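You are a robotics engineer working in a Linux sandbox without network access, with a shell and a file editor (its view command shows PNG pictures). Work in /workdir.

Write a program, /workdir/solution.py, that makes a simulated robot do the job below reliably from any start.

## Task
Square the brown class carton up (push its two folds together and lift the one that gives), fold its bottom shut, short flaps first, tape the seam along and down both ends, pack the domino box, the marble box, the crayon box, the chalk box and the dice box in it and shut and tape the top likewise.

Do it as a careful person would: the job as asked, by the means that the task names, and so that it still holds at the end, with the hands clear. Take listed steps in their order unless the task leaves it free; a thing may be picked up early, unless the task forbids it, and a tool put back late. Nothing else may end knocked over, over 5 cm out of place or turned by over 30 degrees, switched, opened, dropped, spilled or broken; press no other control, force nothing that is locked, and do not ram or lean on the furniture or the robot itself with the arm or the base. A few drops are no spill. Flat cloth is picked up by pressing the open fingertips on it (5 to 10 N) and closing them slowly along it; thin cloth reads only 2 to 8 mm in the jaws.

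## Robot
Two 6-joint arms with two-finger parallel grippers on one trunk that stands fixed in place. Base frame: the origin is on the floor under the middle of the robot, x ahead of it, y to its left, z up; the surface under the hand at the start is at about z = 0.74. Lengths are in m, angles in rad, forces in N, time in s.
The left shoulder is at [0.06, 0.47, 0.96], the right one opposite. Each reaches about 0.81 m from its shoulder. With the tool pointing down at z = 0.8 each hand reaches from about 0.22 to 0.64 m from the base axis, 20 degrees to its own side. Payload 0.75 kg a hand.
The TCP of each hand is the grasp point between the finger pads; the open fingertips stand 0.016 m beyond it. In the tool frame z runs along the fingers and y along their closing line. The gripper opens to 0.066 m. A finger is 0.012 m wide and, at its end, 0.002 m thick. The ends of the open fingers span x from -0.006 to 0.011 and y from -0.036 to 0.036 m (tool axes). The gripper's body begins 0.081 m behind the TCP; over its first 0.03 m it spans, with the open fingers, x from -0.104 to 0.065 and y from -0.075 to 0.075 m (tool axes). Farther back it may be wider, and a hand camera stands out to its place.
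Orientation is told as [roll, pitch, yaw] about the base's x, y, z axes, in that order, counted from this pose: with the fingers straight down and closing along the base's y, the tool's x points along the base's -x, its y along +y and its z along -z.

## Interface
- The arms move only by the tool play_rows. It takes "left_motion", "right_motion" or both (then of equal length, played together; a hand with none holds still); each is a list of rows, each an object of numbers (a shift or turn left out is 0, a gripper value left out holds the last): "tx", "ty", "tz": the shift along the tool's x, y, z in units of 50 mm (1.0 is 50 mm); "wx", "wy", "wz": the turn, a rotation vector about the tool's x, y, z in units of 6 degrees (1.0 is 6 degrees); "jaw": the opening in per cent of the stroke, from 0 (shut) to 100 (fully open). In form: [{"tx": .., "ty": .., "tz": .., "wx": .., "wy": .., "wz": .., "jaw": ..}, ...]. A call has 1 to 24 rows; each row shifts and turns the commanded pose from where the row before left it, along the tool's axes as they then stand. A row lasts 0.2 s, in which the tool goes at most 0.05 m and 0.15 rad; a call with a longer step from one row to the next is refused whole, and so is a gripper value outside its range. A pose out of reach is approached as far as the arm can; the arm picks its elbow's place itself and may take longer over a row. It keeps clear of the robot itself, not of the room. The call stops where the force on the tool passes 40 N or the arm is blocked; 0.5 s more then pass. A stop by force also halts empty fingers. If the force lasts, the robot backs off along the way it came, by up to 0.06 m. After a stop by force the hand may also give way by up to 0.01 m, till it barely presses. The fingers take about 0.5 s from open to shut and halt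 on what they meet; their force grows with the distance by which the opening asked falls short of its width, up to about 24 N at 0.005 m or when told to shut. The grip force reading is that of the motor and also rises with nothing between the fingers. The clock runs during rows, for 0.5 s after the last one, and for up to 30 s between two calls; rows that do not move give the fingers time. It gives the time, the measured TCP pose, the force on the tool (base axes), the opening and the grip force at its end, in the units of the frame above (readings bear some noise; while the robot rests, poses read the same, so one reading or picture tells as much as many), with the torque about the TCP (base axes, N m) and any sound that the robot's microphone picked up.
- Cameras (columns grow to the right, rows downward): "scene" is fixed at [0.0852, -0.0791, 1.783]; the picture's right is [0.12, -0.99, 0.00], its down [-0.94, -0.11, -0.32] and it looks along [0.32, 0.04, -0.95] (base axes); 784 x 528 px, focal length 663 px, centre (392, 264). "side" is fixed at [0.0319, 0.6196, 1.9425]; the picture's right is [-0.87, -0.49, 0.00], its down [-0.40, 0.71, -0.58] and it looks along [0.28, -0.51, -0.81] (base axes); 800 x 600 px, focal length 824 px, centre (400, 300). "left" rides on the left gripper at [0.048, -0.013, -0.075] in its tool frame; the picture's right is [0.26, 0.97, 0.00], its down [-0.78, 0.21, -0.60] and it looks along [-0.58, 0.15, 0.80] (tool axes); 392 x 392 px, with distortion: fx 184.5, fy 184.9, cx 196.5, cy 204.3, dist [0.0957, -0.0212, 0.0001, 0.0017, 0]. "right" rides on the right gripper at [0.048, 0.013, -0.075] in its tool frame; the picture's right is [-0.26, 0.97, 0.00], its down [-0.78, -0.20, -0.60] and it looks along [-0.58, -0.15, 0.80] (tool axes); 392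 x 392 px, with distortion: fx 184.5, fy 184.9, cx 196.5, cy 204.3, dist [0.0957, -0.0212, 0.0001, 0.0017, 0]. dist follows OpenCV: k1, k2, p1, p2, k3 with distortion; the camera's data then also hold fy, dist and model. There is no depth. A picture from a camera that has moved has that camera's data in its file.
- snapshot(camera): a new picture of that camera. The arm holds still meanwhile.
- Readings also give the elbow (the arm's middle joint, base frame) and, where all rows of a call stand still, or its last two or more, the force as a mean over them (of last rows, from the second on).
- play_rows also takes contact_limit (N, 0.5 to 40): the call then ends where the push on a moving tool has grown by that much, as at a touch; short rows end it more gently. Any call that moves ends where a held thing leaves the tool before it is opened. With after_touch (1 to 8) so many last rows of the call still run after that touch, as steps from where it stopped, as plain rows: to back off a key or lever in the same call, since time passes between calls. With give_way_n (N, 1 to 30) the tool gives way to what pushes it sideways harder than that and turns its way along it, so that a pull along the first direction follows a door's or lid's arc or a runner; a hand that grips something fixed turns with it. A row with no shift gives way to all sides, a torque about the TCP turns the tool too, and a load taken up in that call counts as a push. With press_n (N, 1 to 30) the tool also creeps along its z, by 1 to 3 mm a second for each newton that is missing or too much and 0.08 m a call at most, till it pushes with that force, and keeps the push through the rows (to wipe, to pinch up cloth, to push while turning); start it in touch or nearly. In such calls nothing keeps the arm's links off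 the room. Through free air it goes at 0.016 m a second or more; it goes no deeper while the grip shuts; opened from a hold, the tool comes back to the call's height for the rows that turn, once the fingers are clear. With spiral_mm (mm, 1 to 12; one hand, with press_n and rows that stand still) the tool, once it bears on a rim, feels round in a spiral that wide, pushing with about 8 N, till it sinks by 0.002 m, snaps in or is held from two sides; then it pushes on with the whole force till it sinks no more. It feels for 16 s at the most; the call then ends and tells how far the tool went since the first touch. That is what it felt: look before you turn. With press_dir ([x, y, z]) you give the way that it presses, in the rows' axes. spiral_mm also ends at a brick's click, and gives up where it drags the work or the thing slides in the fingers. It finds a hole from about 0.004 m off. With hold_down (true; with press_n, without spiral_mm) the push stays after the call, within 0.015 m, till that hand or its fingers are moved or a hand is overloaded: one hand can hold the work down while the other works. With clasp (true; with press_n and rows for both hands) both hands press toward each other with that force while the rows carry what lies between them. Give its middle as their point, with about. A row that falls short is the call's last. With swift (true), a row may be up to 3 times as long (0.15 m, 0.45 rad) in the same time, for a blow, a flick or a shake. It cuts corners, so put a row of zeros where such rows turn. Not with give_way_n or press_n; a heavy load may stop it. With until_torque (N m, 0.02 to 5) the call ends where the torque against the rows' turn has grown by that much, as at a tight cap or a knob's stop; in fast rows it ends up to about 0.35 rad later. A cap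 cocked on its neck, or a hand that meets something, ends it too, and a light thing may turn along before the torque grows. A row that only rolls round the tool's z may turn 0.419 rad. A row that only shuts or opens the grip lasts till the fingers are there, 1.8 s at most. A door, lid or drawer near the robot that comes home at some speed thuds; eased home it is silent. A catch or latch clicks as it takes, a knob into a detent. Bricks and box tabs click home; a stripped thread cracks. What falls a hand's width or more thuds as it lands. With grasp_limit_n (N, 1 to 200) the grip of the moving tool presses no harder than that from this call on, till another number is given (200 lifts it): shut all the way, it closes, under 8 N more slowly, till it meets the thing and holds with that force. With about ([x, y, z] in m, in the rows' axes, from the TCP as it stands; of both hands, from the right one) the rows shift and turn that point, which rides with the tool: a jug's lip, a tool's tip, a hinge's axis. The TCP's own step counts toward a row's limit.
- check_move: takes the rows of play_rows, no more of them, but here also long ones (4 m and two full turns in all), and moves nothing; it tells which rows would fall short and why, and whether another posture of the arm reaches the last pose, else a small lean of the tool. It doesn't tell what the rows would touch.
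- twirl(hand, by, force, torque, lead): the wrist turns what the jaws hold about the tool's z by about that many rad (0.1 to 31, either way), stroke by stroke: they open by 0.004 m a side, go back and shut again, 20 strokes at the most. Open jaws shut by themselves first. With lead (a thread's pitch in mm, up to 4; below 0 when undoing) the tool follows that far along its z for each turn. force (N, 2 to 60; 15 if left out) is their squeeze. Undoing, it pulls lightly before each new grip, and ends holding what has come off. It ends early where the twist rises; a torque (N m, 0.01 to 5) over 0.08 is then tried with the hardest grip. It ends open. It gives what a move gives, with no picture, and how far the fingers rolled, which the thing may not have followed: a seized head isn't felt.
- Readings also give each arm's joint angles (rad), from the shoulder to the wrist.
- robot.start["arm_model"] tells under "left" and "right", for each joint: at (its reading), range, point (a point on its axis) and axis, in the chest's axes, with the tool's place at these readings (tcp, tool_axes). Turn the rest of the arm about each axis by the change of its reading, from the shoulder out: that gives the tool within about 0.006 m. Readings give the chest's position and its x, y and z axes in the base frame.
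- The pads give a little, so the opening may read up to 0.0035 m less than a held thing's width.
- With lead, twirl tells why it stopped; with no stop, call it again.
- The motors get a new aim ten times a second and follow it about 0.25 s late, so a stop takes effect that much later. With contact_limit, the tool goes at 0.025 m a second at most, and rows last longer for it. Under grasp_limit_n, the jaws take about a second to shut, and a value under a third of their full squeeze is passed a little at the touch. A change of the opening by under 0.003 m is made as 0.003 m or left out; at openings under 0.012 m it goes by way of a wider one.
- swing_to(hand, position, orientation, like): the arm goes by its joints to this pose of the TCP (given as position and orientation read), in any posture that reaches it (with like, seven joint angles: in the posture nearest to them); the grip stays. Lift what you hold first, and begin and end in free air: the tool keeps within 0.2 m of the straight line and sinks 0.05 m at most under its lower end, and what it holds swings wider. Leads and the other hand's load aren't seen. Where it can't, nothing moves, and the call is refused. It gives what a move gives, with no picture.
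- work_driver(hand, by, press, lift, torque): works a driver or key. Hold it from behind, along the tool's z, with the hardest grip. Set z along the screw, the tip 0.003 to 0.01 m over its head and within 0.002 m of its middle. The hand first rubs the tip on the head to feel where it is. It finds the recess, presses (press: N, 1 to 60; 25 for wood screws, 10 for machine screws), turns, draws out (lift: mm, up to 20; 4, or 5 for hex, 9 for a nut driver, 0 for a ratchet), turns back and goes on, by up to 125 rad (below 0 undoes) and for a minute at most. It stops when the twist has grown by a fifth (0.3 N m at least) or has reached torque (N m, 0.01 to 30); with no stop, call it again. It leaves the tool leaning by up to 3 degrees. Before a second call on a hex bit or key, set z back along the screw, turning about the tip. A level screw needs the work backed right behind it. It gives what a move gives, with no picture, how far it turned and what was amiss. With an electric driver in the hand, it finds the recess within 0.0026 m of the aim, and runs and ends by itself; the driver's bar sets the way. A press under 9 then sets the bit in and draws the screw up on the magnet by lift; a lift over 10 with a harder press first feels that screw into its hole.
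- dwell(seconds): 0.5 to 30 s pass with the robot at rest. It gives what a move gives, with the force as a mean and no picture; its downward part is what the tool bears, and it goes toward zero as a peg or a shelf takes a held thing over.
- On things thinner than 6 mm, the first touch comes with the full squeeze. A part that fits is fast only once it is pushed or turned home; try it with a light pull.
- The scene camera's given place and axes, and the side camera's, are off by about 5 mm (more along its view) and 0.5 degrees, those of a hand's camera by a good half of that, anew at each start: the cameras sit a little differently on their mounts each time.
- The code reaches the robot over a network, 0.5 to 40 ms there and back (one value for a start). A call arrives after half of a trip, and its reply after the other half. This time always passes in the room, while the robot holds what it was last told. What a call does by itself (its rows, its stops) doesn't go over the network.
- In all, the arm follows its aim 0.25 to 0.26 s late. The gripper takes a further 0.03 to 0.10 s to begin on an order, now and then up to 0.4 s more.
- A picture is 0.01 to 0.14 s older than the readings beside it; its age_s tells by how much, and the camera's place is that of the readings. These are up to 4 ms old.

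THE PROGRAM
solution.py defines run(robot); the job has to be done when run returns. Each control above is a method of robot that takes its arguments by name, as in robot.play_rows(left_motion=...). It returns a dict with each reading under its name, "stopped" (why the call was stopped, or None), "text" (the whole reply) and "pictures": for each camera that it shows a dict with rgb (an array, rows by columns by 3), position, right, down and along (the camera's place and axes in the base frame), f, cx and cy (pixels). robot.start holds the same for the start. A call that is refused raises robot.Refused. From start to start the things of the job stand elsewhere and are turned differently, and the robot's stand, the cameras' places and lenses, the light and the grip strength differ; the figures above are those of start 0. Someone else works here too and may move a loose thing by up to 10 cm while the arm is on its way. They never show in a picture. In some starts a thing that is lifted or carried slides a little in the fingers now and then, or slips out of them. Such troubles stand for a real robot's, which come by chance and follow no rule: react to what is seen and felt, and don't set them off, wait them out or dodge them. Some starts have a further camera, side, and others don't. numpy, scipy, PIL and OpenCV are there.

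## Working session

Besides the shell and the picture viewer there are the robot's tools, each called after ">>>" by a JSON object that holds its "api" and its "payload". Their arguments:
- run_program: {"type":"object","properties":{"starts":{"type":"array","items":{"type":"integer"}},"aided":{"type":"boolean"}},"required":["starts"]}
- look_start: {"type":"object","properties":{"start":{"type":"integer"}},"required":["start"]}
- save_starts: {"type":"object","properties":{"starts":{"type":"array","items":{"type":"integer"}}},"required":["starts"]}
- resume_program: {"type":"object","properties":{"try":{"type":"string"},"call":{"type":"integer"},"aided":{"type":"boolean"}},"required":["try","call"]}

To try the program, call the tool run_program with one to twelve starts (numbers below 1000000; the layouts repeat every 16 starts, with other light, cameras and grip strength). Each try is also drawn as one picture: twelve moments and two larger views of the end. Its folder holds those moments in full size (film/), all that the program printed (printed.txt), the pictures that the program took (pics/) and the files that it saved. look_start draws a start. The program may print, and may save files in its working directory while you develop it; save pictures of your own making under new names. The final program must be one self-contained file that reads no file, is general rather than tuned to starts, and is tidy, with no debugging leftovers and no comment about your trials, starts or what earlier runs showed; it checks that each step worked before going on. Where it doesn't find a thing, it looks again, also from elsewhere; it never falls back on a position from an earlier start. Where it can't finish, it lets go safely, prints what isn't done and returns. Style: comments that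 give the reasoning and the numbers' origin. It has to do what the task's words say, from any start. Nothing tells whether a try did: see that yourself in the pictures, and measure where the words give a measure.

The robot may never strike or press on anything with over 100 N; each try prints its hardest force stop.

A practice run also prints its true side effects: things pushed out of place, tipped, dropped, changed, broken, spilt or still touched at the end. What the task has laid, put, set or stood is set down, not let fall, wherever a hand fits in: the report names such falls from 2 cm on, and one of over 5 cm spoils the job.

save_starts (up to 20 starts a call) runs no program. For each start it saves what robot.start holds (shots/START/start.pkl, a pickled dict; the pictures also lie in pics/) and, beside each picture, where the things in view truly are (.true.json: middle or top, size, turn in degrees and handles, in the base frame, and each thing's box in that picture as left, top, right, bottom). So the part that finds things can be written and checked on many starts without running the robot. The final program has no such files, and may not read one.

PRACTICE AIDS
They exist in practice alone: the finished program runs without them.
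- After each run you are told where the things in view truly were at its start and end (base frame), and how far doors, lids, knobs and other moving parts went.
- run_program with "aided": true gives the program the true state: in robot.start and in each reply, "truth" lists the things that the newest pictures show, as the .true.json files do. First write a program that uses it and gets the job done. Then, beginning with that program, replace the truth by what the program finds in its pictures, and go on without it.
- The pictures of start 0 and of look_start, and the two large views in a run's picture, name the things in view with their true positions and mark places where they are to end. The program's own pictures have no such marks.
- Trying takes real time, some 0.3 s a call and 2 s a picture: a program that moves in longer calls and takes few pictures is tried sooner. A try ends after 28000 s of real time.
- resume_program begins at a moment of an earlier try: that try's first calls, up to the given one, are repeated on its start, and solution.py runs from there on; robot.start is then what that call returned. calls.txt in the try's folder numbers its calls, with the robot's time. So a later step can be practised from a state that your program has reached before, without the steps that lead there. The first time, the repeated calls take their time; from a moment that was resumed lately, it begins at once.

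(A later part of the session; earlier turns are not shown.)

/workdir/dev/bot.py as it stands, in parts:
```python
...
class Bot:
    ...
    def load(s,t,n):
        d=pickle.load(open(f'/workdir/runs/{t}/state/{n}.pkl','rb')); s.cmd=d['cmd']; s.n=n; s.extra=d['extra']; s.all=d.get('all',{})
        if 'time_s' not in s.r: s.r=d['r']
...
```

```bash
cd /workdir; cat src/40_job.py
```

```text
# ---------------------------------------------------------------- the job
class Job:
    def __init__(self, robot):
        self.arms = Arms(robot)
        self.eyes = Eyes(self.arms)
        self.things = dict(BOUNDS)      # what the hands and the carton have to keep clear of
        self.blank = self.carton = self.gun = None

    def clearance(self, points, but=()):
        return min(thing.distance(points) for name, thing in self.things.items() if name not in but)

    def hand_room(self, hand, poses, opening=STROKE):
        return min(reach(hand, poses), self.clearance(np.vstack([hand_points(pose, opening) for pose in poses]), ['beyond']))

    def park(self, *hands):
        self.arms.travel({hand: PARKED[hand] for hand in hands or HANDS}, dict.fromkeys(hands or HANDS, 100))

    @staticmethod
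    def clear_of(hand, pose, by):
        """The pose backed off along the fingers by this much, or as far as the arm allows."""
        return next((backed(pose, by * part) for part in (1, 0.85, 0.7, 0.55, 0.4) if reach(hand, [backed(pose, by * part)]) > 0.004), pose)

    def arrive(self, goals, jaws, back=0.05, tolerance=0.003):
        """Travel to well behind the goals, take out the arms' errors nearer to them, and go in along the fingers."""
        self.arms.travel({hand: self.clear_of(hand, pose, back + 0.06) for hand, pose in goals.items()}, jaws)
        for hand in goals:
            self.arms.correct(hand)
        self.arms.follow({hand: [self.clear_of(hand, pose, back)] for hand, pose in goals.items()}, step=0.025)
        self.arms.settle(*goals, rounds=2, tolerance=tolerance)
        self.arms.follow({hand: [pose] for hand, pose in goals.items()}, step=0.02)
        self.arms.settle(*goals, rounds=2, tolerance=tolerance)

    def withdraw(self, *hands, by=0.11):
        for hand in hands:
            self.arms.yield_up(hand)
        self.arms.follow({hand: [self.clear_of(hand, self.arms.aim[hand], by)] for hand in hands}, step=0.02)

    def unload(self, hand):
        """Lift a hand that presses on the carton straight up: on a slant it would drag the carton along."""
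        self.arms.yield_up(hand)
        self.arms.shift(hand, 0.035 * Z, step=0.012)
        self.arms.settle(hand, rounds=1)

    def pinch(self, *hands):
        self.arms.grip(dict.fromkeys(hands, 0))
        for hand in hands:
            if not 0.0012 < self.arms.width(hand) < 0.008:
                raise Snag(f'the {hand} hand has no flap in its fingers')

    def survey(self):
        self.park()
        self.things.update(self.eyes.goods())
        self.gun = self.eyes.gun()
        self.things.update(self.gun.blocks())

    # -------------------------------------------------------- squaring up
    def stop_room(self, blank, ahead):
        return min(ROOM, self.hand_room('left', [stop_pose(blank, ahead, corner) for corner in (0, 50, 95)], 0))

    def stop_place(self, blank):
        return max((0, -0.015, 0.015), key=lambda ahead: self.stop_room(blank, ahead))

    def room_to_square(self, blank, floor=-1):
        def rooms():
            yield self.clearance(blank.footprint()) + 0.012
            yield self.hand_room('right', [lifter_pose(blank, 0), lifter_pose(blank, 97)])
            yield self.stop_room(blank, self.stop_place(blank))
            yield self.hand_room('right', [backed(self.tube_pinch(replace(blank, corner=45), 0, 25), 0.05)])
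        return least_of(rooms(), floor)

    def make_room(self):
        """Slide the flat carton to where both folds can be reached and it can rise freely."""
        blank = self.blank = self.eyes.blank()
        if self.room_to_square(blank) > 0.8 * ROOM:
            return
        grid = itertools.product(np.arange(0.38, 0.5, 0.015), np.arange(-0.26, 0.0, 0.01), range(-110, -69, 5))
        places = sorted((Blank(np.array([x, y, 0]), yaw) for x, y, yaw in grid),
                        key=lambda b: np.linalg.norm(b.footprint() - blank.footprint()))
        goal = roomiest(places, self.room_to_square, 'square the carton')
        self.note('slide', blank, goal, self.room_to_square(blank), self.room_to_square(goal))

        def presser(part):
            # The fingertips hold better on card than the card does on the table, so it follows them.
            at = Blank(blank.middle + part * (goal.middle - blank.middle), blank.yaw + part * (goal.yaw - blank.yaw))
            return {'right': tip_at(at.at(0.09, z=0.009), frame(lean(at.u, 5), -at.ahead))}

        self.arrive({'right': shifted(presser(0)['right'], 0.01 * Z)}, {'right': 100})
        self.arms.go('right', presser(0)['right'], step=0.006)
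        self.arms.press('right', 12)
        self.arms.track(presser, np.linspace(0, 1, 7)[1:], pieces=3, free=Z)
        self.arms.settle('right', rounds=2, free=Z)
        self.withdraw('right')
        self.park('right')
        self.blank = self.eyes.blank()

    def square(self):
        """The left hand stops one fold, the right hand pushes the other one toward it and lifts it as it gives."""
        arms, blank = self.arms, self.blank
        ahead = self.stop_place(blank)
        goals = {'left': stop_pose(blank, ahead), 'right': lifter_pose(blank, 0)}
        arms.travel({hand: shifted(pose, 0.09 * Z) for hand, pose in goals.items()}, {'left': 0, 'right': 100})
        arms.follow({hand: [shifted(pose, 0.02 * Z)] for hand, pose in goals.items()})
        arms.settle(*HANDS, rounds=2)
        arms.touch_down(*HANDS)
        self.note('down', arms.pose('left')[0], arms.force('left'), arms.pose('right')[0], arms.force('right'))
        # Fingertips that drag on the table would wedge there, so they travel just over it.
        arms.aim['right'] = shifted(goals['right'], Z * (arms.pose('right')[0][2] + 0.005 - goals['right'][0][2]))
        arms.go('right', arms.aim['right'])
        arms.settle('right', tolerance=0.002, rounds=3)
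        slack = arms.force('right') @ blank.u
        for _ in range(16):
            arms.follow({'left': [arms.aim['left']], 'right': [shifted(arms.aim['right'], -0.007 * blank.u)]})
            self.note('push', *[(arms.force(hand) @ blank.u, arms.force(hand)[2], arms.missing(hand) @ blank.u, arms.pose(hand)[0][2]) for hand in HANDS])
            if arms.force('right') @ blank.u - max(slack, 0) > 10:
                break
            arms.correct('right', free=blank.u)
            arms.correct('left', free=Z, gain=0.6)
        else:
            raise Snag('the folds were not felt between the hands')
        # The fingers rise with the fold, for it would bind if it had to slide on them, and ease off if the push grows.
        felt = {hand: arms.pose(hand)[0] - goals[hand][0] for hand in HANDS}
        radius = WIDTH + arms.missing('right') @ blank.u
        for corner in range(5, 101, 5):
            spoke = blank.u * cos(corner) + Z * sin(corner)
            poses = {'right': lifter_pose(blank, corner, radius)}
            if corner > 30:
                poses['left'] = stop_pose(blank, ahead, corner)
            arms.follow({hand: [shifted(pose, felt[hand])] for hand, pose in poses.items()}, step=0.01)
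            for hand in poses:
                arms.correct(hand, free=spoke if hand == 'right' else None, gain=0.6)
            radius += np.clip(0.001 * (arms.force('right') @ spoke - 12), 0, 0.006)
        # Opened past square and kept there, the creases hold it up against its own weight.
        arms.wait(20)
        self.check('held')
        for corner in range(90, 29, -10):
            arms.go('right', shifted(lifter_pose(blank, corner), felt['right'] - 0.025 * Z + 0.0004 * (90 - corner) * blank.u), step=0.012)
        arms.follow({'left': [backed(arms.aim['left'], 0.08)], 'right': [backed(arms.aim['right'], 0.1)]}, step=0.02)
        self.park()
        self.blank = self.eyes.tube(replace(blank, corner=45))
        if self.blank.corner < 30:
            raise Snag('the carton has not opened')

    @staticmethod
    def tube_pinch(tube, tilt, bend):
        """Fingers astride the uppermost bottom flap of the lying tube, straight above its centre of weight."""
        hinge = tube.at(WIDTH / 2 * cos(tube.corner), -WALL / 2, 0.002 + WIDTH * sin(tube.corner))
        up = Z * sin(bend) - tube.ahead * cos(bend)
        return hinge + up * (FLAP - 0.022), frame(-up * cos(tilt) - tube.u * sin(tilt), tube.u)

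    def room_to_hold(self, carton, floor=-1):
        def rooms():
            yield self.clearance(carton.footprint()) + 0.005
            for hand, pose in haul_poses(carton).items():
                yield reach(hand, [backed(pose, 0.05), pose])
        return least_of(rooms(), floor)

    def stand_up(self):
        """Take the tube by a bottom flap and stand it on its top flaps, so that the bottom is uppermost."""
        arms, tube = self.arms, self.blank
        along = -WIDTH / 2 * cos(tube.corner)

        def path(option):
            tilt, bend, carton = option
            start = self.tube_pinch(tube, tilt, bend)
            point, axes = pinch_pose(carton, 'far', along, tilt, 0)
            end = point, axes @ turn(Z, 180)
            poses = [start]
            for part in np.linspace(0, 1, 9):
                point, axes = between(start, end, part)
                # The tube's lowest edge swings through below the hand and has to stay over the table.
                hang = (1.7 * FLAP + WALL) * sin(90 * part) + WIDTH * sin(tube.corner) * cos(90 * part)
                poses.append((point + Z * max(0.025, TABLE + hang + 0.03 - point[2]), axes))
            return poses + [end]

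        def room(option, floor):
            def rooms():
                yield self.clearance(option[2].footprint()) / 2.5       # it lands blind, give or take 4 cm
                poses = path(option)
                yield self.hand_room('right', [backed(poses[0], 0.05)] + poses + [backed(poses[-1], 0.04)])
            return least_of(rooms(), floor)

        # Relieved of its own weight, the tube opens by some 10 degrees more.
        places = Carton(np.array([0.4, -0.22, 0]), -70, RIM_ON_FLAPS, tube.corner + 10).nearby(0.04, 10)
        option = roomiest(((tilt, bend, carton) for carton in places for bend in (20, 30) for tilt in (10, 20, 0, -15)),
                          room, 'stand the carton up')
        self.note('stand', option, room(option, -1))
        poses = path(option)
        # The flap is level when the fingers go round it. They bend it up, or their grip would press the tube flat.
        start = self.tube_pinch(tube, option[0], 0)[0], poses[0][1]
        arms.travel({'right': shifted(backed(start, 0.06), 0.09 * Z)}, {'right': 100})
        arms.go('right', backed(start, 0.06))
        arms.settle('right', rounds=2)
        arms.go('right', start, step=0.02)
        arms.go('right', shifted(poses[0], 0.004 * Z), step=0.012)
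        arms.settle('right', rounds=2)
        self.pinch('right')
        self.check('pinched')
        arms.follow({'right': poses[1:-1]}, step=0.025)
        arms.settle('right', rounds=2)
        self.check('hanging')
        arms.go('right', poses[-1], step=0.008)
        arms.settle('right', rounds=2, free=Z)
        self.leave(option[2], 'right')

    def leave(self, carton, *hands):
        """Let go of the carton, which should now be like this, and see how it is."""
        self.arms.let_go(dict.fromkeys(hands, 100))
        self.withdraw(*hands)
        self.park(*hands)
        self.carton = self.eyes.carton(carton)

    def take_hold(self, hands=HANDS):
        poses = haul_poses(self.carton)
        self.arrive({hand: poses[hand] for hand in hands}, dict.fromkeys(hands, 100), tolerance=0.005)
        self.pinch(*hands)

    def haul(self, goal, hands=HANDS, lift=0.0, pieces=2):
        """With the long flaps in hand, bring the carton to the goal's place, corner angle and flap angles."""
        start = self.carton

        def poses(part):
            carton = start.toward(goal, part)
            both = haul_poses(replace(carton, rim=carton.rim + lift * min(1, 4 * part, 4 - 4 * part)))
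            return {hand: both[hand] for hand in hands}

        self.arms.track(poses, np.linspace(0, 1, 9)[1:], pieces, limit=0.025)
        self.carton = goal

    def fetch(self):
        """Have the right hand drag the carton to where the left hand can take hold of it too."""
        for _ in range(3):
            if self.room_to_hold(self.carton) > 0.012:
                return
            places = replace(self.carton, middle=np.array([0.38, -0.16, 0]), yaw=-45).nearby(0.04)
            goal = roomiest(places, self.room_to_hold, 'hold the carton', enough=0.03)
            self.note('fetch', goal, self.room_to_hold(goal))
            self.take_hold(['right'])
            self.haul(goal, ['right'], pieces=3)
            self.arms.settle('right', rounds=2, limit=0.025)
            self.leave(goal, 'right')
        raise Snag('the carton is out of the left hand\'s reach')

    def spread_and_leave(self):
        """Bend the long flaps outward, out of the way; card keeps about half of a bend."""
        self.haul(replace(self.carton, flaps={**self.carton.flaps, 'near': -32, 'far': -32}))
        self.check('spread')
        self.haul(replace(self.carton, flaps={**self.carton.flaps, 'near': -13, 'far': -13}), pieces=1)
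        self.arms.settle(*HANDS, rounds=2, limit=0.025)
        self.leave(self.carton, *HANDS)

    def room_to_shut(self, carton, floor=-1):
        def rooms():
            yield self.clearance(carton.footprint()) + 0.008
            for pose in (folder_pose(carton, 58), straddle_pose(carton), anchor_pose(carton), anchor_pose(carton, 90, 0.052, -0.05),
                         end_pusher_pose(carton, 'left', 115)):
                yield reach('left', [pose])
            for pose in end_pusher_pose(carton, 'right', -15), span_pose(carton, 0.06):
                yield reach('right', [pose])
            for name, along in ('right', -0.04), ('top', 0.13), ('top', -0.14), ('left', -0.06):
                yield reach('right', [holding(gun_pose(carton, FACES[name].place(along, 0, 0.03), FACES[name].tilt))])
        return least_of(rooms(), floor)

    def bench(self, rim):
        """The place at which the carton is shut and taped: both hands and the gun have to reach it."""
        best = roomiest(Carton(np.array([0.375, -0.165, 0]), -42, rim).nearby(0.04, 10), self.room_to_shut, 'shut the carton', enough=0.03)
        self.note('bench', best, self.room_to_shut(best))
        return best

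    def keep_at_bench(self, needed):
        """The light carton wanders as it is worked on, and is brought back when that leaves too little room."""
        for _ in range(2):
            goal = replace(self.bench(self.carton.rim), corner=self.carton.corner, flaps=self.carton.flaps)
            self.note('room', self.room_to_shut(self.carton))
            if self.room_to_shut(self.carton) > min(needed, self.room_to_shut(goal) - 0.008):
                return
            self.fetch()
            self.take_hold()
            self.haul(goal, lift=0.01)
            self.arms.settle(*HANDS, rounds=2, free=Z, limit=0.025)
            self.leave(goal, *HANDS)

    def true_up(self):
        """The creases spring back to a slant. Pulled as far past square and kept there, they settle near square."""
        self.fetch()
        start = self.carton
        goal = roomiest(replace(start, corner=137).nearby(), lambda goal, floor: least_of(
            (self.room_to_hold(start.toward(goal, part), floor) for part in (1, 0.6)), floor), 'pull the carton square')
        self.note('shear', self.room_to_hold(start), goal, self.room_to_hold(goal))
        self.take_hold()
        self.haul(goal, pieces=3)
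        self.arms.settle(*HANDS, rounds=1, limit=0.025)
        self.check('sheared')
        self.arms.wait(30)
        self.haul(replace(self.carton, corner=90))
        self.haul(replace(self.bench(RIM_ON_FLAPS), flaps=self.carton.flaps), lift=0.012)
        self.spread_and_leave()

    # -------------------------------------------------------- shutting
    def fold_short_flaps(self):
        """Both at once, so that the two pushes cancel and the light carton stays where it is."""
        self.keep_at_bench(0.004)
        arms, carton = self.arms, self.carton

        def poses(angle):
            return {end: end_pusher_pose(carton, end, angle) for end in ENDS}

        self.arrive(poses(min(carton.flaps[end] for end in ENDS) - 15), dict.fromkeys(HANDS, 50))
        arms.track(poses, range(-5, 116, 10), pieces=5)
        arms.settle(*HANDS, rounds=2)
        self.check('short in')
        arms.wait(30)
        arms.track(poses, (100, 80, 60, 45))
        self.withdraw(*HANDS)
        self.park()
        self.carton = self.eyes.carton(replace(carton, flaps={**carton.flaps, 'left': 68, 'right': 68}))

    def fold_far_flap(self):
        """A long flap jams on short flaps that have sprung up, so the right hand holds those down until the far flap
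        is over them. That flap is first creased in the left hand's grip, since a push would only shove the carton along."""
        self.keep_at_bench(0.018)
        arms, carton = self.arms, self.carton
        self.arrive({'right': span_pose(carton, 0.05)}, {'right': 100}, back=0.03)
        arms.go('right', span_pose(carton, -0.008), step=0.012)
        arms.settle('right', rounds=2)
        self.arrive({'left': folder_pose(carton, carton.flaps['far'])}, {'left': 100})
        self.pinch('left')
        self.check('span')

        def folder(angle):
            return {'left': folder_pose(carton, angle)}

        def pusher(angle):
            return {'left': anchor_pose(carton, angle, 0.052, -0.05)}

        arms.track(folder, np.linspace(carton.flaps['far'], 58, 10)[1:], pieces=3, limit=0.025)
        self.check('far in')
        arms.wait(4)
        arms.track(folder, (48, 38), limit=0.025)
        arms.let_go({'left': 70})
        self.withdraw('left', by=0.07)
        self.arrive(pusher(15), {'left': 0}, back=0.02)
        self.check('far rest')
        arms.track(pusher, range(22, 60, 6), pieces=2)
        self.withdraw('right', by=0.12)
        arms.track(pusher, (70, 80, 90), pieces=2, free=Z)
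        arms.press('left', 13)
        arms.settle('left', rounds=2, free=Z)
        self.park('right')
        self.carton = self.eyes.carton(replace(carton, flaps={**carton.flaps, 'left': 90, 'right': 90, 'far': 90}))

    def fold_near_flap(self):
        """The left hand holds the carton down meanwhile, and then takes over both flaps."""
        arms, carton = self.arms, self.carton

        def pusher(angle):
            return {'right': side_pusher_pose(carton, angle)}

        first = carton.flaps['near'] - 15
        self.arrive(pusher(first), {'right': 100})
        arms.track(pusher, np.linspace(first, 68, 10)[1:], pieces=4)
        self.check('near in')
        arms.track(pusher, (78, 88), pieces=2, free=Z)
        arms.press('right', 7)
        self.unload('left')
        self.check('flat')
        self.arrive({'left': shifted(straddle_pose(carton), 0.015 * Z)}, {'left': 100}, back=0.02)
        arms.go('left', straddle_pose(carton), step=0.006)
        arms.press('left', 13)
        arms.settle('left', rounds=2, free=Z)
        self.withdraw('right', by=0.1)
        self.park('right')
        self.carton = self.eyes.carton(replace(carton, flaps=dict.fromkeys(carton.flaps, 90.0)))

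    # -------------------------------------------------------- taping
    def way_to_gun(self):
        """Poses from high above the gun down to its handle. If the gun points straight away from the shoulder, the
        wrist would be stretched out and rolled to its stop: the hand then comes in on a curve and grips a little askew."""
        def path(option):
            skew, side = option
            keys = [shifted(holding(replace(self.gun, yaw=self.gun.yaw + side * (skew + swing)).pose()), height * Z)
                    for swing, height in ((35, 0.26), (25, 0.11), (0, 0.04), (0, 0))]
            return [between(a, b, part) for a, b in zip(keys, keys[1:-1]) for part in np.arange(4) / 4] + keys[-2:]

        return path(roomiest(itertools.product((0, 4, 8, 12), (-1, 1)), lambda option, floor: reach('right', path(option)),
                             'take the gun', enough=0.015))

    def take_gun(self):
        arms, path = self.arms, self.way_to_gun()
        arms.travel({'right': path[0]}, {'right': 90})
        arms.follow({'right': path[1:-2]})
        arms.correct('right')
        arms.go('right', path[-2])
        arms.settle('right')
        arms.go('right', path[-1], step=0.015)
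        arms.settle('right', rounds=1)
        arms.grip({'right': 0})
        if not 0.017 < arms.width('right') < 0.028:
            raise Snag('the handle of the gun is not in the fingers')
        arms.follow({'right': path[-2::-1]}, step=0.025)

    def put_gun_back(self):
        arms, path = self.arms, self.way_to_gun()
        arms.travel({'right': path[0]}, step=0.035)
        arms.follow({'right': path[1:-3]})
        arms.correct('right')
        arms.follow({'right': path[-3:-1]})
        arms.settle('right', rounds=3)
        arms.go('right', shifted(path[-1], -0.004 * Z), step=0.01)
        arms.let_go({'right': 90})
        arms.follow({'right': path[-2::-1]})

    def tape(self):
        """One strip: up the right end, along the seam and down the left end. The left hand holds the flaps down until
        the tape does, and then the carton. A first short stroke, out to the right edge, finds the seam and that edge."""
        arms, carton = self.arms, self.carton
        self.take_gun()
        taper = Taper(arms, carton)
        note('sag', taper.sag)
        first = taper.top(0.065, 0.16, hover=0.035) + 0.008
        self.check('first')
        taper.end('right', [(np.array([0.165, taper.side, 0.02]), 72), (np.array([0.16, taper.side, -0.02]), 88)])
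        self.check('right end')
        last = taper.top(first, 0.02, via=[(np.array([0.15, taper.side, 0.012]), 85), (np.array([0.135, taper.side, 0.032]), 75)])
        self.unload('left')
        anchor = anchor_pose(carton)
        arms.go('left', shifted(backed(anchor, 0.06), -0.05 * carton.u), jaw=0)
        arms.go('left', shifted(anchor, 0.015 * Z))
        arms.settle('left')
        arms.go('left', anchor, step=0.006)
        arms.press('left', 13)
        self.check('anchor')
        taper.top(last, -0.16)
        taper.end('left', [(np.array([-0.165, taper.side, 0.02]), 35)])
        self.check('left end')
        taper.move([(np.array([-0.17, 0, 0.05]), 45), (np.array([-0.1, -0.08, 0.1]), 55)], step=0.02)
        self.unload('left')
        self.withdraw('left', by=0.06)
        self.park('left')
        self.put_gun_back()
        self.park()
        self.carton = self.eyes.carton(carton)

    def steps(self):
        return [self.survey, self.make_room, self.square, self.stand_up, self.true_up, self.fold_short_flaps, self.fold_far_flap, self.fold_near_flap, self.tape]
```

```bash
cd /workdir; cat dev/tail.py dev/build.py dev/lg.sh dev/ed.py dev/lk.py dev/pk.py dev/cam.py dev/gunlooks.py; ls runs | tail -8
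```

```text
# ================================================================ development only
import os, pickle, time, traceback
np.set_printoptions(precision=3, suppress=True, linewidth=200)
LOG = open('log.txt', 'w', buffering=1)
COUNT = [0]
def fmt(a):
    if isinstance(a, (float, np.floating)): return '%.3f' % a
    if isinstance(a, Carton): return 'C(%.3f,%.3f y%.1f c%.0f %s)' % (*a.middle[:2], a.yaw, a.corner, ' '.join('%s%.0f' % (k[0].upper(), v) for k, v in a.flaps.items()))
    if isinstance(a, Blank): return 'B(%.3f,%.3f y%.1f c%.0f)' % (*a.middle[:2], a.yaw, a.corner)
    if isinstance(a, tuple): return '(' + ' '.join(map(fmt, a)) + ')'
    return str(a)
def note(*a): print(COUNT[0], *map(fmt, a), file=LOG)
_call = Arms.call
def call(self, name, **k):
    reply = _call(self, name, **k); COUNT[0] += 1
    for l in reply['text'].split('\n'):
        if not l.startswith(('left_', 'right_', 'chest', 'time_s', 'taken', 'left joints allow', 'right joints allow', 'stops so far')) and l: note('  !!', l[:200])
    return reply
Arms.call = call
_follow = Arms.follow
def follow(self, paths, *a, **k):
    try: _follow(self, paths, *a, **k)
    finally:
        for h in paths:
            p = self.pose(h); note('    ~', h[0], 't=%.1f' % self.reply['time_s'], 'at', p[0], 'miss', ((paths[h][-1][0] - p[0]) * 1000).round().astype(int), 'rot', Rotation.from_matrix(paths[h][-1][1] @ p[1].T).as_rotvec(degrees=True).round().astype(int),
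                 'bias', (self.bias[h][0] * 1000).round().astype(int), 'F', self.force(h).round().astype(int), 'w %.4f' % self.width(h), 'q', self.joints(h).round(1))
Arms.follow = follow
Job.note = staticmethod(note)

class Truth:
    "what the truth lists of the newest pictures say"
    def __init__(s, arms): s.arms = arms; s.all = {}; s.take(arms.reply)
    def take(s, r):
        new = {t['name'].replace('brown class carton ', ''): t for t in r.get('truth') or []}; s.all.update(new); return new
    def look(s, cams=('scene', 'side', 'right', 'left'), tag=None):
        T = {}; pics = {}
        for c in cams:
            if c != cams[0] and len(cams) > 1 and (tag in ('blank', 'goods') or sum('flap' in k for k in T) >= 5 and any('wall' in k for k in T)): break
            try: r = s.arms.call('snapshot', camera=c)
            except s.arms.robot.Refused: continue
            T.update(s.take(r)); pics[c] = r['pictures'][c]
        if tag and not os.environ.get('DRY'):
            os.makedirs('looks', exist_ok=True)
            pickle.dump(dict(truth=T, pictures={k: {a: b for a, b in p.items() if a != 'rgb'} for k, p in pics.items()}, call=COUNT[0], tag=tag,
                             poses={h: s.arms.pose(h) for h in HANDS}, widths={h: s.arms.width(h) for h in HANDS}), open('looks/%d.pkl' % COUNT[0], 'wb'))
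        return T
    @staticmethod
    def walls(T):
        "centre of each wall and the carton's own axes u (left->right wall) and a (to the top flaps)"
        W = {}; u = a = d = None
        for w in ('front', 'back', 'left', 'right'):
            for e, sg in (('bottom', 1), ('top', -1)):
                t = T.get(f'{w} {e} flap')
                if t:
                    ax = np.array(t['axis'])
                    if w == 'front': u = -sg * ax
                    if w == 'back': u = sg * ax
                    if w == 'left': d = sg * ax
                    if w == 'right': d = -sg * ax
            t = T.get(w + ' wall')
            if t: a = -np.array(t['axis'])
        if a is None and u is not None and d is not None: a = unit(np.cross(d, u))
        if a is None: return None
        for w in ('front', 'back', 'left', 'right'):
            for e, sg in (('bottom', 1), ('top', -1)):
                t = T.get(f'{w} {e} flap')
                if t: W[w] = np.array(t['pivot']) + sg * a * (0.0505 if w in ('front', 'back') else 0.047)
            t = T.get(w + ' wall')
            if t: W[w] = np.array(t['centre'])
        th = [t['now'] if w != 'back' else 180 - t['now'] for w in ('left', 'right', 'back') for t in [T.get(w + ' wall')] if t]
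        th = np.mean(th) if th else np.degrees(np.arccos(np.clip(unit(u) @ unit(d), -1, 1)))
        if 'left' in W and 'right' in W: u = W['right'] - W['left']
        if u is None: u = turn(a, th) @ d
        u = unit(u); d = turn(a, -th) @ u
        off = dict(front=-WIDTH / 2 * d, back=WIDTH / 2 * d, left=-LENGTH / 2 * u, right=LENGTH / 2 * u)
        return np.mean([W[w] - off[w] for w in W], axis=0), u, d, a, th
    def state(s, T, guess=None):
        got = s.walls(T)
        if got is None:
            t, i = T.get('brown class carton'), T.get('inside')
            if not t and not i: return None
            u = way((t or i)['yaw']); th = getattr(guess, 'corner', 90.0)
            if (t['tilt'] < 45) if t else isinstance(guess, Blank):
                return Blank(level(t['centre'] if t else np.array(i['top']) + 0.0445 * np.cross(Z, u)), bearing(u), th)
            if not t or guess is None: return None
            if u @ way(-45) < 0: u = -u
            d = turn(Z, th) @ u; m = min((level(t['centre']) + k * WIDTH / 2 * d for k in (1, -1)), key=lambda m: np.linalg.norm(m - guess.middle))
            return Carton(m, bearing(u), t['centre'][2] + WALL / 2, th + 0.001, dict.fromkeys(ENDS + SIDES, np.nan))
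        m, u, d, a, th = got
        if abs(a[2]) < 0.7: return Blank(level(m - WIDTH / 2 * d), bearing(u), th)
        e = 'bottom' if a[2] < 0 else 'top'; names = dict(left='left', right='right', near='front', far='back')
        if np.cross(u, d)[2] < 0: d = -d; th = 180 - th; names.update(near='back', far='front')
        if u @ way(-45) < 0: u = -u; names = dict(left='right', right='left', near=names['far'], far=names['near'])
        return Carton(level(m), bearing(u), m[2] + WALL / 2, th, {k: T.get(f'{w} {e} flap', {}).get('now', np.nan) for k, w in names.items()})

def check(self, tag):
    if os.environ.get('DRY'): return
    T = TRUTH[0].look(tag=tag); c = TRUTH[0].state(T, self.carton or self.blank); a = self.arms
    note('==', tag, 't=%.0f' % a.reply['time_s'], c, 'rim %.3f' % c.rim if isinstance(c, Carton) else '',
         *['%s miss %s F %s w %.4f' % (h[0], (a.missing(h) * 1000).round().astype(int), a.force(h).round().astype(int), a.width(h)) for h in HANDS if np.linalg.norm(a.aim[h][0] - PARKED[h][0]) > 0.02])
Job.check = check

class TrueEyes:
    def __init__(s, arms): s.arms = arms
    def look(s, tag, guess):
        T = TRUTH[0].look(tag=tag)
        if tag != 'blank' and not os.environ.get('DRY') and TRUTH[0].walls(T) is None and np.linalg.norm(s.arms.aim['right'][0] - PARKED['right'][0]) < 0.02:
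            s.arms.travel({'right': (np.array([0.3, -0.32, 1.12]), frame(lean(way(-120), 25), way(-120)))}); T.update(TRUTH[0].look(['right'], tag=tag + '2')); s.arms.travel({'right': PARKED['right']})
        c = TRUTH[0].state(T, guess); note('eyes', tag, c); return c
    def goods(s):
        T = TRUTH[0]; T.look(tag='goods'); out = {}
        for n, size in BOXES.items():
            t = T.all[n + ' box']; out[n] = Block(np.array(t['centre']) + Z * size[2] / 2, t['yaw'], *size[:2])
        t = T.all.get('goods board')
        if t: out['board'] = Block(np.array(t['centre']) + Z * 0.005, t['yaw'], *BOARD[:2])
        else: out['board'] = Block(level(np.mean([b.top for b in out.values()], 0)) + Z * 0.749, out['domino'].yaw + 90, *BOARD[:2])
        return out
    def gun(s):
        T = TRUTH[0]
        if 'blue tape gun' not in T.all:
            s.arms.travel({'right': (np.array([0.36, -0.56, 1.0]), TOOL_DOWN)}); T.look(['right'], tag='gun'); s.arms.travel({'right': PARKED['right']})
        t = T.all['blue tape gun']; return Gun(np.array(t['handles'][0]), t['yaw'])
    def blank(s): return replace(s.look('blank', Blank(X, 0)), corner=0)
    def tube(s, guess): return s.look('tube', guess) or guess
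    def carton(s, guess):
        c = s.look('carton', guess)
        if not isinstance(c, Carton): raise Snag('not standing')
        c.flaps = {k: guess.flaps[k] if np.isnan(v) else v for k, v in c.flaps.items()}; c.rim = guess.rim
        return c
if 'Eyes' not in globals(): Eyes = TrueEyes
TRUTH = [None]

def run(robot):
    job = Job(robot); TRUTH[0] = Truth(job.arms); first = 0
    def state():
        return dict(job={k: (type(v).__name__, v) for k, v in vars(job).items() if k not in ('arms', 'eyes')}, arms={k: v for k, v in vars(job.arms).items() if k not in ('robot', 'reply')},
                    eyes={k: v for k, v in vars(job.eyes).items() if k != 'arms'}, reply={k: v for k, v in job.arms.reply.items() if k != 'pictures'}, count=COUNT[0], all=TRUTH[0].all)
    class P(pickle.Pickler):
        def persistent_id(s, o): return (type(o).__name__, vars(o)) if type(o).__name__ in ('Block', 'Blank', 'Carton', 'Gun', 'Camera') else None
    class U(pickle.Unpickler):
        def persistent_load(s, p): o = object.__new__(globals()[p[0]]); vars(o).update(p[1]); return o
    if RESUME:
        first = RESUME[1]; d = U(open('/workdir/runs/%s/state/%d.pkl' % RESUME, 'rb')).load()
        vars(job).update({k: v[1] for k, v in d['job'].items()}); vars(job.arms).update(d['arms']); vars(job.eyes).update(d['eyes']); job.arms.reply = d['reply']; COUNT[0] = d['count']; TRUTH[0].all = d['all']
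    os.makedirs('state', exist_ok=True)
    for i, step in list(enumerate([eval('lambda: '+s,dict(globals(),j=job)) for s in STEPS.split(';')] if STEPS else job.steps()))[0 if STEPS else first:LAST]:
        P(open('state/%d.pkl' % i, 'wb')).dump(state()); note('#### step', i, getattr(step, '__name__', ''), 't=%.0f' % job.arms.reply['time_s']); t0 = time.process_time()
        try: step()
        except Exception as e:
            note('FAILED', repr(e), ' < '.join('%s:%d' % (f.name, f.lineno) for f in traceback.extract_tb(e.__traceback__)[::-1])); job.check('failed'); print('failed', i, repr(e)); return
    P(open('state/%d.pkl' % (i + 1), 'wb')).dump(state()); note('#### end', i + 1)


def true_roller(taper):
    T = TRUTH[0].look(['side'], tag=None); g = T.get('blue tape gun')
    if not g or not g.get('handles'): T = TRUTH[0].look(['scene']); g = T.get('blue tape gun')
    if not g or not g.get('handles'): return 'unseen'
    c = TRUTH[0].state(T, taper.carton) or taper.carton; A = turn(Z, c.yaw)
    hp = (np.array(g['handles'][0]) - c.at(0)) @ A; e = (np.array(g['centre']) - np.array(g['handles'][0])) @ A
    psi = np.arctan2(-e[2], e[0]) + np.arctan2(0.017, 0.0934); sw = np.arcsin(e[1] / 0.095)
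    uu = np.array([np.cos(psi) * np.cos(sw), np.sin(sw), -np.sin(psi) * np.cos(sw)]); vv = np.array([np.sin(psi), 0, np.cos(psi)])
    return 'true %s tilt %.0f' % (hp + 0.235 * uu - 0.034 * vv, np.degrees(psi))

def look_ends(j):
    c = j.carton
    for h, s in (('right', 1), ('left', -1)):
        p = c.at(s * 0.19, 0, 0.06), frame(lean(s * c.u, 25), -s * c.u)
        for l in (25, 15, 5, -5):
            p = c.at(s * 0.2, 0, 0.03), frame(lean(s * c.u, l), -s * c.u)
            if reach(h, [p]) > 0.005: break
        j.arms.travel({h: shifted(p, 0.06 * Z)}); j.arms.go(h, p); TRUTH[0].look([h], tag='end'); j.arms.shift(h, 0.08 * Z); j.park(h)

def peek(j):
    j.take_gun(); t = Taper(j.arms, j.carton)
    for place, tilt in (((0.09, 0, 0.045), 62), ((0.09, 0.02, 0.03), 62), ((0.03, -0.015, 0.03), 62), ((0.165, 0, 0.0), 85)):
        t.move([(np.array(place) + t.sag, tilt)]); note(t.read(), true_roller(t)); TRUTH[0].look(['left'], tag='peek')
    TRUTH[0].look(['right'], tag='peek')
# build.py [run step] [-l last] : src/*.py + dev/tail.py -> solution.py ; prints the call to resume from
import sys,glob,re
a=sys.argv[1:]; last=None
if '-l' in a: i=a.index('-l'); last=int(a[i+1]); del a[i:i+2]
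res=None; steps=None
if '-s' in a: i=a.index('-s'); steps=a[i+1]; del a[i:i+2]
if a:
    run=sorted(glob.glob('/workdir/runs/'+a[0]+'*'))[-1].split('/')[-1]; res=(run,int(a[1]))
    for l in open(f'/workdir/runs/{run}/log.txt'):
        if re.match(r'\d+ #### (step|end) %s\b'%a[1],l): print('resume',run,'call',l.split()[0])
s=''.join(open(f).read() for f in sorted(glob.glob('/workdir/src/*.py')))+open('/workdir/dev/tail.py').read()+f'\nRESUME={res!r}\nLAST={last!r}\nSTEPS={steps!r}\n'
open('/workdir/solution.py','w').write(s); compile(s,'solution.py','exec')
#!/bin/bash
# lg.sh [n runs] : the logs of the newest runs
for d in $(ls -d /workdir/runs/* | tail -${1:-1}); do echo "--- $(basename $d)"; grep -v -E "${2:- push |    ~}" $d/log.txt | cut -c1-220 | tail -${3:-60}; done
import glob
def sub(a,b,n=1):
    "replace in whichever src file holds the text"
    hit=[f for f in glob.glob('/workdir/src/*.py')+['/workdir/dev/tail.py'] if a in open(f).read()]
    assert len(hit)==1,(len(hit),a[:80]); s=open(hit[0]).read(); assert n==0 or s.count(a)==n,(s.count(a),a[:80]); open(hit[0],'w').write(s.replace(a,b))
def swap(start,end,new):
    "replace from the text start up to (not including) the text end"
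    hit=[f for f in glob.glob('/workdir/src/*.py')+['/workdir/dev/tail.py'] if start in open(f).read()]
    assert len(hit)==1,(len(hit),start); s=open(hit[0]).read(); assert s.count(start)==1,start; i=s.index(start); j=s.index(end,i+1) if end else len(s); open(hit[0],'w').write(s[:i]+new+s[j:])
import pickle,glob,os,sys,tempfile
def looks(run):
    run=sorted(glob.glob('/workdir/runs/'+run+'*'))[-1]
    return [pickle.load(open(f,'rb')) for f in sorted(glob.glob(run+'/looks/*.pkl'),key=lambda f:int(os.path.basename(f)[:-4]))]
def sol():
    os.chdir(tempfile.mkdtemp()); G={'__name__':'sol'}; exec(compile(open('/workdir/solution.py').read(),'solution.py','exec'),G); return G
import sys,glob,cv2,numpy as np,os
# pk.py run cols size name[:x0,y0,x1,y1] ... : picks pictures (index from the end if negative: side-1) into v/m.png
run=sorted(glob.glob('/workdir/runs/'+sys.argv[1]+'*'))[-1]; cols=int(sys.argv[2]); S=int(sys.argv[3]); ims=[]
import re
for a in sys.argv[4:]:
    nm,*c=a.split(':'); cam,i=re.match(r'([a-z]+)(-?\d+)',nm).groups()
    fs=[f for f in sorted(glob.glob(run+f'/pics/*_{cam}.png'),key=lambda f:int(os.path.basename(f).split('_')[0])) if not os.path.basename(f).startswith('000')]
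    f=fs[int(i)]; im=cv2.imread(f)
    if c: x0,y0,x1,y1=map(int,c[0].split(',')); im=im[y0:y1,x0:x1]
    k=S/max(im.shape[:2]); im=cv2.resize(im,None,fx=k,fy=k,interpolation=cv2.INTER_CUBIC if k>1 else cv2.INTER_AREA)
    im=(255*(im/255.)**float(os.environ.get('GAM',0.8))).astype(np.uint8); cv2.putText(im,os.path.basename(f)[:-4],(3,14),0,0.5,(0,255,255),1); ims.append(im)
h=max(i.shape[0] for i in ims); w=max(i.shape[1] for i in ims)
out=np.zeros((h*((len(ims)+cols-1)//cols),w*cols,3),np.uint8)
for k,i in enumerate(ims): out[k//cols*h:k//cols*h+i.shape[0],k%cols*w:k%cols*w+i.shape[1]]=i
cv2.imwrite('/workdir/v/m.png',out)
import numpy as np, cv2, json
class Cam:
    def __init__(s,d):
        s.p=np.array(d['position'],float); A=np.array([d['right'],d['down'],d['along']],float); u,_,v=np.linalg.svd(A); s.R=u@v
        s.K=np.array([[d['f'],0,d['cx']],[0,d.get('fy',d['f']),d['cy']],[0,0,1.]]); s.D=np.array(d.get('dist',[0]*5),float); s.rgb=d.get('rgb')
    def px(s,P):
        P=np.asarray(P,float); c=(P.reshape(-1,3)-s.p)@s.R.T
        return cv2.projectPoints(c,np.zeros(3),np.zeros(3),s.K,s.D)[0].reshape(P.shape[:-1]+(2,))
    def ray(s,uv):
        uv=np.asarray(uv,float); n=cv2.undistortPoints(uv.reshape(-1,1,2),s.K,s.D).reshape(-1,2)
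        return (np.c_[n,np.ones(len(n))]@s.R).reshape(uv.shape[:-1]+(3,))
    def at(s,uv,z):
        d=s.ray(uv); return s.p+d*((z-s.p[2])/d[...,2])[...,None]
def load(f):
    d=json.load(open(f[:-4]+'.json')); d['rgb']=cv2.imread(f)[:,:,::-1]; return Cam(d)
import sys; sys.path.insert(0,'/workdir/dev')
from lk import *
runs=sys.argv[1:]; LL=[looks(r) for r in runs]; G=sol(); globals().update(G)
for r,L in zip(runs,LL):
  for l in L:
    g=l['truth'].get('blue tape gun')
    if not g or not g.get('handles') or l['widths']['right']>0.03: continue
    ro,A=held(l['poses']['right']); e=A.T@(np.array(g['centre'])-np.array(g['handles'][0])); h=A.T@(np.array(g['handles'][0])-ro)-GUN_HANDLE
    print(r,l['call'],l['tag'],'handle off',(h*1000).round(),'rock %.1f swivel %.1f'%(np.degrees(np.arctan2(e[1],e[0])-np.arctan2(0.017,0.0934)),np.degrees(np.arcsin(e[2]/0.095))))
074_start8
075_start12
076_start12
077_start12
078_start12
079_start12
080_start12
081_start12
```

```bash
cd /workdir; ls runs/07[0-9]*/ | head -60; ls runs/081_start12/pics; cat dev/gun.py | head -50; python3 - <<'E'
import json
d=json.load(open('shots/0/pics/000_scene.true.json')) if False else None
import glob; print(glob.glob('shots/0/*')+glob.glob('shots/0/*/*'))
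E
```

```text
runs/070_start12/:
calls.txt
film
film.png
log.txt
looks
pics
printed.txt
solution.py
state

runs/071_start12/:
calls.txt
film
film.png
log.txt
looks
pics
printed.txt
solution.py
state

runs/071_start14/:
calls.txt
film
film.png
log.txt
looks
pics
printed.txt
solution.py
state

runs/071_start8/:
calls.txt
film
film.png
log.txt
looks
pics
printed.txt
solution.py
state

runs/072_start8/:
calls.txt
film
film.png
log.txt
looks
pics
printed.txt
solution.py
state

runs/073_start8/:
calls.txt
film
film.png
log.txt
312_scene.json
312_scene.png
322_side.json
322_side.png
323_left.json
323_left.png
326_side.json
326_side.png
327_left.json
327_left.png
329_side.json
329_side.png
330_left.json
330_left.png
332_side.json
332_side.png
333_left.json
333_left.png
334_right.json
334_right.png
from kin import *
LEAN=np.radians(46)
RT=frame(-Z*np.cos(LEAN)+X*np.sin(LEAN),x=X)   # tool in gun frame (u,v,n)
PT=np.array([0.038-0.235,0.034,-0.010])           # TCP from the roller's middle
def tool(roller,G): return roller+G@PT, G@RT
def upright(t,psi):
    psi=np.radians(psi); u=-np.cos(psi)*t-np.sin(psi)*Z; n=np.cross(Z,t); return np.c_[u,np.cross(n,u),n]
def pick(b,h='right',g=None):
    g=g or b.all['blue tape gun']
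    hp=np.array(g['handles'][0]); a=np.radians(g['yaw']); G=Rz(a); ro=hp+G@np.array([0.235,-0.034,0])
    p,R=tool(ro,G)
    b.jgo(h,p+Z*0.12,R,jaw=70); b.go(h,p+Z*0.04); b.settle(h,p+Z*0.04,R); b.by(h,-Z*0.041,step=0.015); b.jaw(h,0); b.show(h)
    b.by(h,Z*0.2,step=0.02)
    return ro,G
def roller(b,h='right'):
    p,R=b.pose(h); G=R@RT.T; return p-G@PT,G
G0={'handles':[[0.363,-0.592,0.769]],'yaw':10.0}
def gunlog(b,m,t,top,tag=''):
    "read roller and, from the truth, the true one"
    nl=np.cross(Z,t); A=np.array([t,nl,Z]); o=m+Z*top
    for c in ('side','scene'):
        b.snap(c); g=b.thing('blue tape gun')
        if g and g.get('handles'): break
    r,G=roller(b); s=f"{b.n} {tag} read {(A@(r-o)*1000).round()} F {(A@b.F('right')).round(1)} w {b.r['right_grip_width']}"
    if g and g.get('handles'):
        hp=A@(np.array(g['handles'][0])-o); e=A@(np.array(g['centre'])-o)-hp
        psi=np.arctan2(-e[2],-e[0])+np.arctan2(0.017,0.0934); sw=np.arcsin(e[1]/0.095)
        uu=np.array([-np.cos(psi)*np.cos(sw),np.sin(sw),-np.sin(psi)*np.cos(sw)]); vv=np.array([-np.sin(psi),0,np.cos(psi)])
        s+=f" true {((hp+0.235*uu-0.034*vv)*1000).round()} psi {np.degrees(psi):.0f} swivel {np.degrees(sw):.0f}"
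    print(s)
def truecarton(b):
    "middle, u from the newest truth (needs two opposite pivots or the inside)"
    t=b.thing('inside')
    if t: return np.array(t['top'])*[1,1,0],Rz(np.radians(t['yaw']))@X
def gunlog2(b,top,tag=''):
    for c in ('side','scene'):
        b.snap(c); g=b.thing('blue tape gun'); C=truecarton(b)
        if g and g.get('handles') and C: break
    else: print('unseen'); return None
    m,u=C; t=-u; nl=np.cross(Z,t); A=np.array([t,nl,Z]); o=m+Z*top; r,G=roller(b)
    hp=A@(np.array(g['handles'][0])-o); e=A@(np.array(g['centre'])-o)-hp
    psi=np.arctan2(-e[2],-e[0])+np.arctan2(0.017,0.0934); sw=np.arcsin(e[1]/0.095)
    uu=np.array([-np.cos(psi)*np.cos(sw),np.sin(sw),-np.sin(psi)*np.cos(sw)]); vv=np.array([-np.sin(psi),0,np.cos(psi)]); tr=hp+0.235*uu-0.034*vv
    print(f"{b.n} {tag} m {m[:2]} {np.degrees(np.arctan2(u[1],u[0])):.0f} read {(A@(r-o)*1000).round()} F {(A@b.F('right')).round(1)} true {(tr*1000).round()} psi {np.degrees(psi):.0f}")
    return m,u,tr
['shots/0/start.pkl', 'shots/0/pics', 'shots/0/pics/000_scene.png', 'shots/0/pics/000_left.json', 'shots/0/pics/000_left.png', 'shots/0/pics/000_side.true.json', 'shots/0/pics/000_scene.json', 'shots/0/pics/000_scene.true.json', 'shots/0/pics/000_right.true.json', 'shots/0/pics/000_right.png', 'shots/0/pics/000_left.true.json', 'shots/0/pics/000_side.json', 'shots/0/pics/000_right.json', 'shots/0/pics/000_side.png']
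```

```bash
cd /workdir; python3 - <<'E'
import glob,pickle,os
for f in sorted(glob.glob('runs/*/looks/*.pkl')):
    d=pickle.load(open(f,'rb'))
    if d['tag'] in('gun',): print(f,d['call'],list(d['pictures']),d['truth'].get('blue tape gun'))
E
```

```text
runs/055_start12/looks/5.pkl 5 ['right'] {'name': 'blue tape gun', 'centre': [0.494, -0.569, 0.769], 'size': [0.307, 0.125, 0.058], 'yaw': -14.0, 'tilt': 0, 'foot_top_z': [0.74, 0.798], 'handles': [[0.399, -0.563, 0.769]]}
runs/055_start3/looks/5.pkl 5 ['right'] {'name': 'blue tape gun', 'centre': [0.469, -0.438, 0.769], 'size': [0.307, 0.125, 0.058], 'yaw': 17.0, 'tilt': 0, 'foot_top_z': [0.74, 0.798], 'handles': [[0.385, -0.482, 0.769]]}
runs/056_start12/looks/4.pkl 4 ['right'] {'name': 'blue tape gun', 'centre': [0.494, -0.569, 0.769], 'size': [0.307, 0.125, 0.058], 'yaw': -14.0, 'tilt': 0, 'foot_top_z': [0.74, 0.798], 'handles': [[0.399, -0.563, 0.769]]}
runs/057_start12/looks/4.pkl 4 ['right'] {'name': 'blue tape gun', 'centre': [0.494, -0.569, 0.769], 'size': [0.307, 0.125, 0.058], 'yaw': -14.0, 'tilt': 0, 'foot_top_z': [0.74, 0.798], 'handles': [[0.399, -0.563, 0.769]]}
runs/058_start12/looks/4.pkl 4 ['right'] {'name': 'blue tape gun', 'centre': [0.494, -0.569, 0.769], 'size': [0.307, 0.125, 0.058], 'yaw': -14.0, 'tilt': 0, 'foot_top_z': [0.74, 0.798], 'handles': [[0.399, -0.563, 0.769]]}
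runs/071_start12/looks/4.pkl 4 ['right'] {'name': 'blue tape gun', 'centre': [0.494, -0.569, 0.769], 'size': [0.307, 0.125, 0.058], 'yaw': -14.0, 'tilt': 0, 'foot_top_z': [0.74, 0.798], 'handles': [[0.399, -0.563, 0.769]]}
runs/071_start8/looks/4.pkl 4 ['right'] {'name': 'blue tape gun', 'centre': [0.532, -0.502, 0.769], 'size': [0.307, 0.125, 0.058], 'yaw': -3.0, 'tilt': 0, 'foot_top_z': [0.74, 0.798], 'handles': [[0.438, -0.514, 0.769]]}
runs/072_start8/looks/4.pkl 4 ['right'] {'name': 'blue tape gun', 'centre': [0.532, -0.502, 0.769], 'size': [0.307, 0.125, 0.058], 'yaw': -3.0, 'tilt': 0, 'foot_top_z': [0.74, 0.798], 'handles': [[0.438, -0.514, 0.769]]}
runs/073_start8/looks/4.pkl 4 ['right'] {'name': 'blue tape gun', 'centre': [0.532, -0.502, 0.769], 'size': [0.307, 0.125, 0.058], 'yaw': -3.0, 'tilt': 0, 'foot_top_z': [0.74, 0.798], 'handles': [[0.438, -0.514, 0.769]]}
runs/074_start8/looks/4.pkl 4 ['right'] {'name': 'blue tape gun', 'centre': [0.532, -0.502, 0.769], 'size': [0.307, 0.125, 0.058], 'yaw': -3.0, 'tilt': 0, 'foot_top_z': [0.74, 0.798], 'handles': [[0.438, -0.514, 0.769]]}
```

```bash
cd /workdir; ls runs/073_start8/pics runs/071_start12/pics | tr '\n' ' '; python3 - <<'E'
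import cv2,glob,numpy as np
fs=['runs/071_start12/pics/'+f for f in sorted(__import__('os').listdir('runs/071_start12/pics')) if f.endswith('right.png')][1:2]
print(fs)
a=cv2.resize(cv2.imread(fs[0]),None,fx=1.6,fy=1.6,interpolation=cv2.INTER_CUBIC)
b=cv2.imread('runs/081_start12/pics/326_side.png')
print(b.shape)
out=np.zeros((640,640+800,3),np.uint8); out[:a.shape[0],:a.shape[1]]=a; out[:600,640:]=b
cv2.imwrite('v/m.png',(255*(out/255.)**0.75).astype(np.uint8))
E
```

```text
runs/071_start12/pics: 000_left.json 000_left.png 000_right.json 000_right.png 000_scene.json 000_scene.png 000_side.json 000_side.png 002_scene.json 002_scene.png 004_right.json 004_right.png 016_scene.json 016_scene.png 017_side.json 017_side.png 018_right.json 018_right.png 019_left.json 019_left.png  runs/073_start8/pics: 000_left.json 000_left.png 000_right.json 000_right.png 000_scene.json 000_scene.png 000_side.json 000_side.png 002_scene.json 002_scene.png 004_right.json 004_right.png 024_side.json 024_side.png 032_scene.json 032_scene.png ['runs/071_start12/pics/004_right.png']
(600, 800, 3)
```

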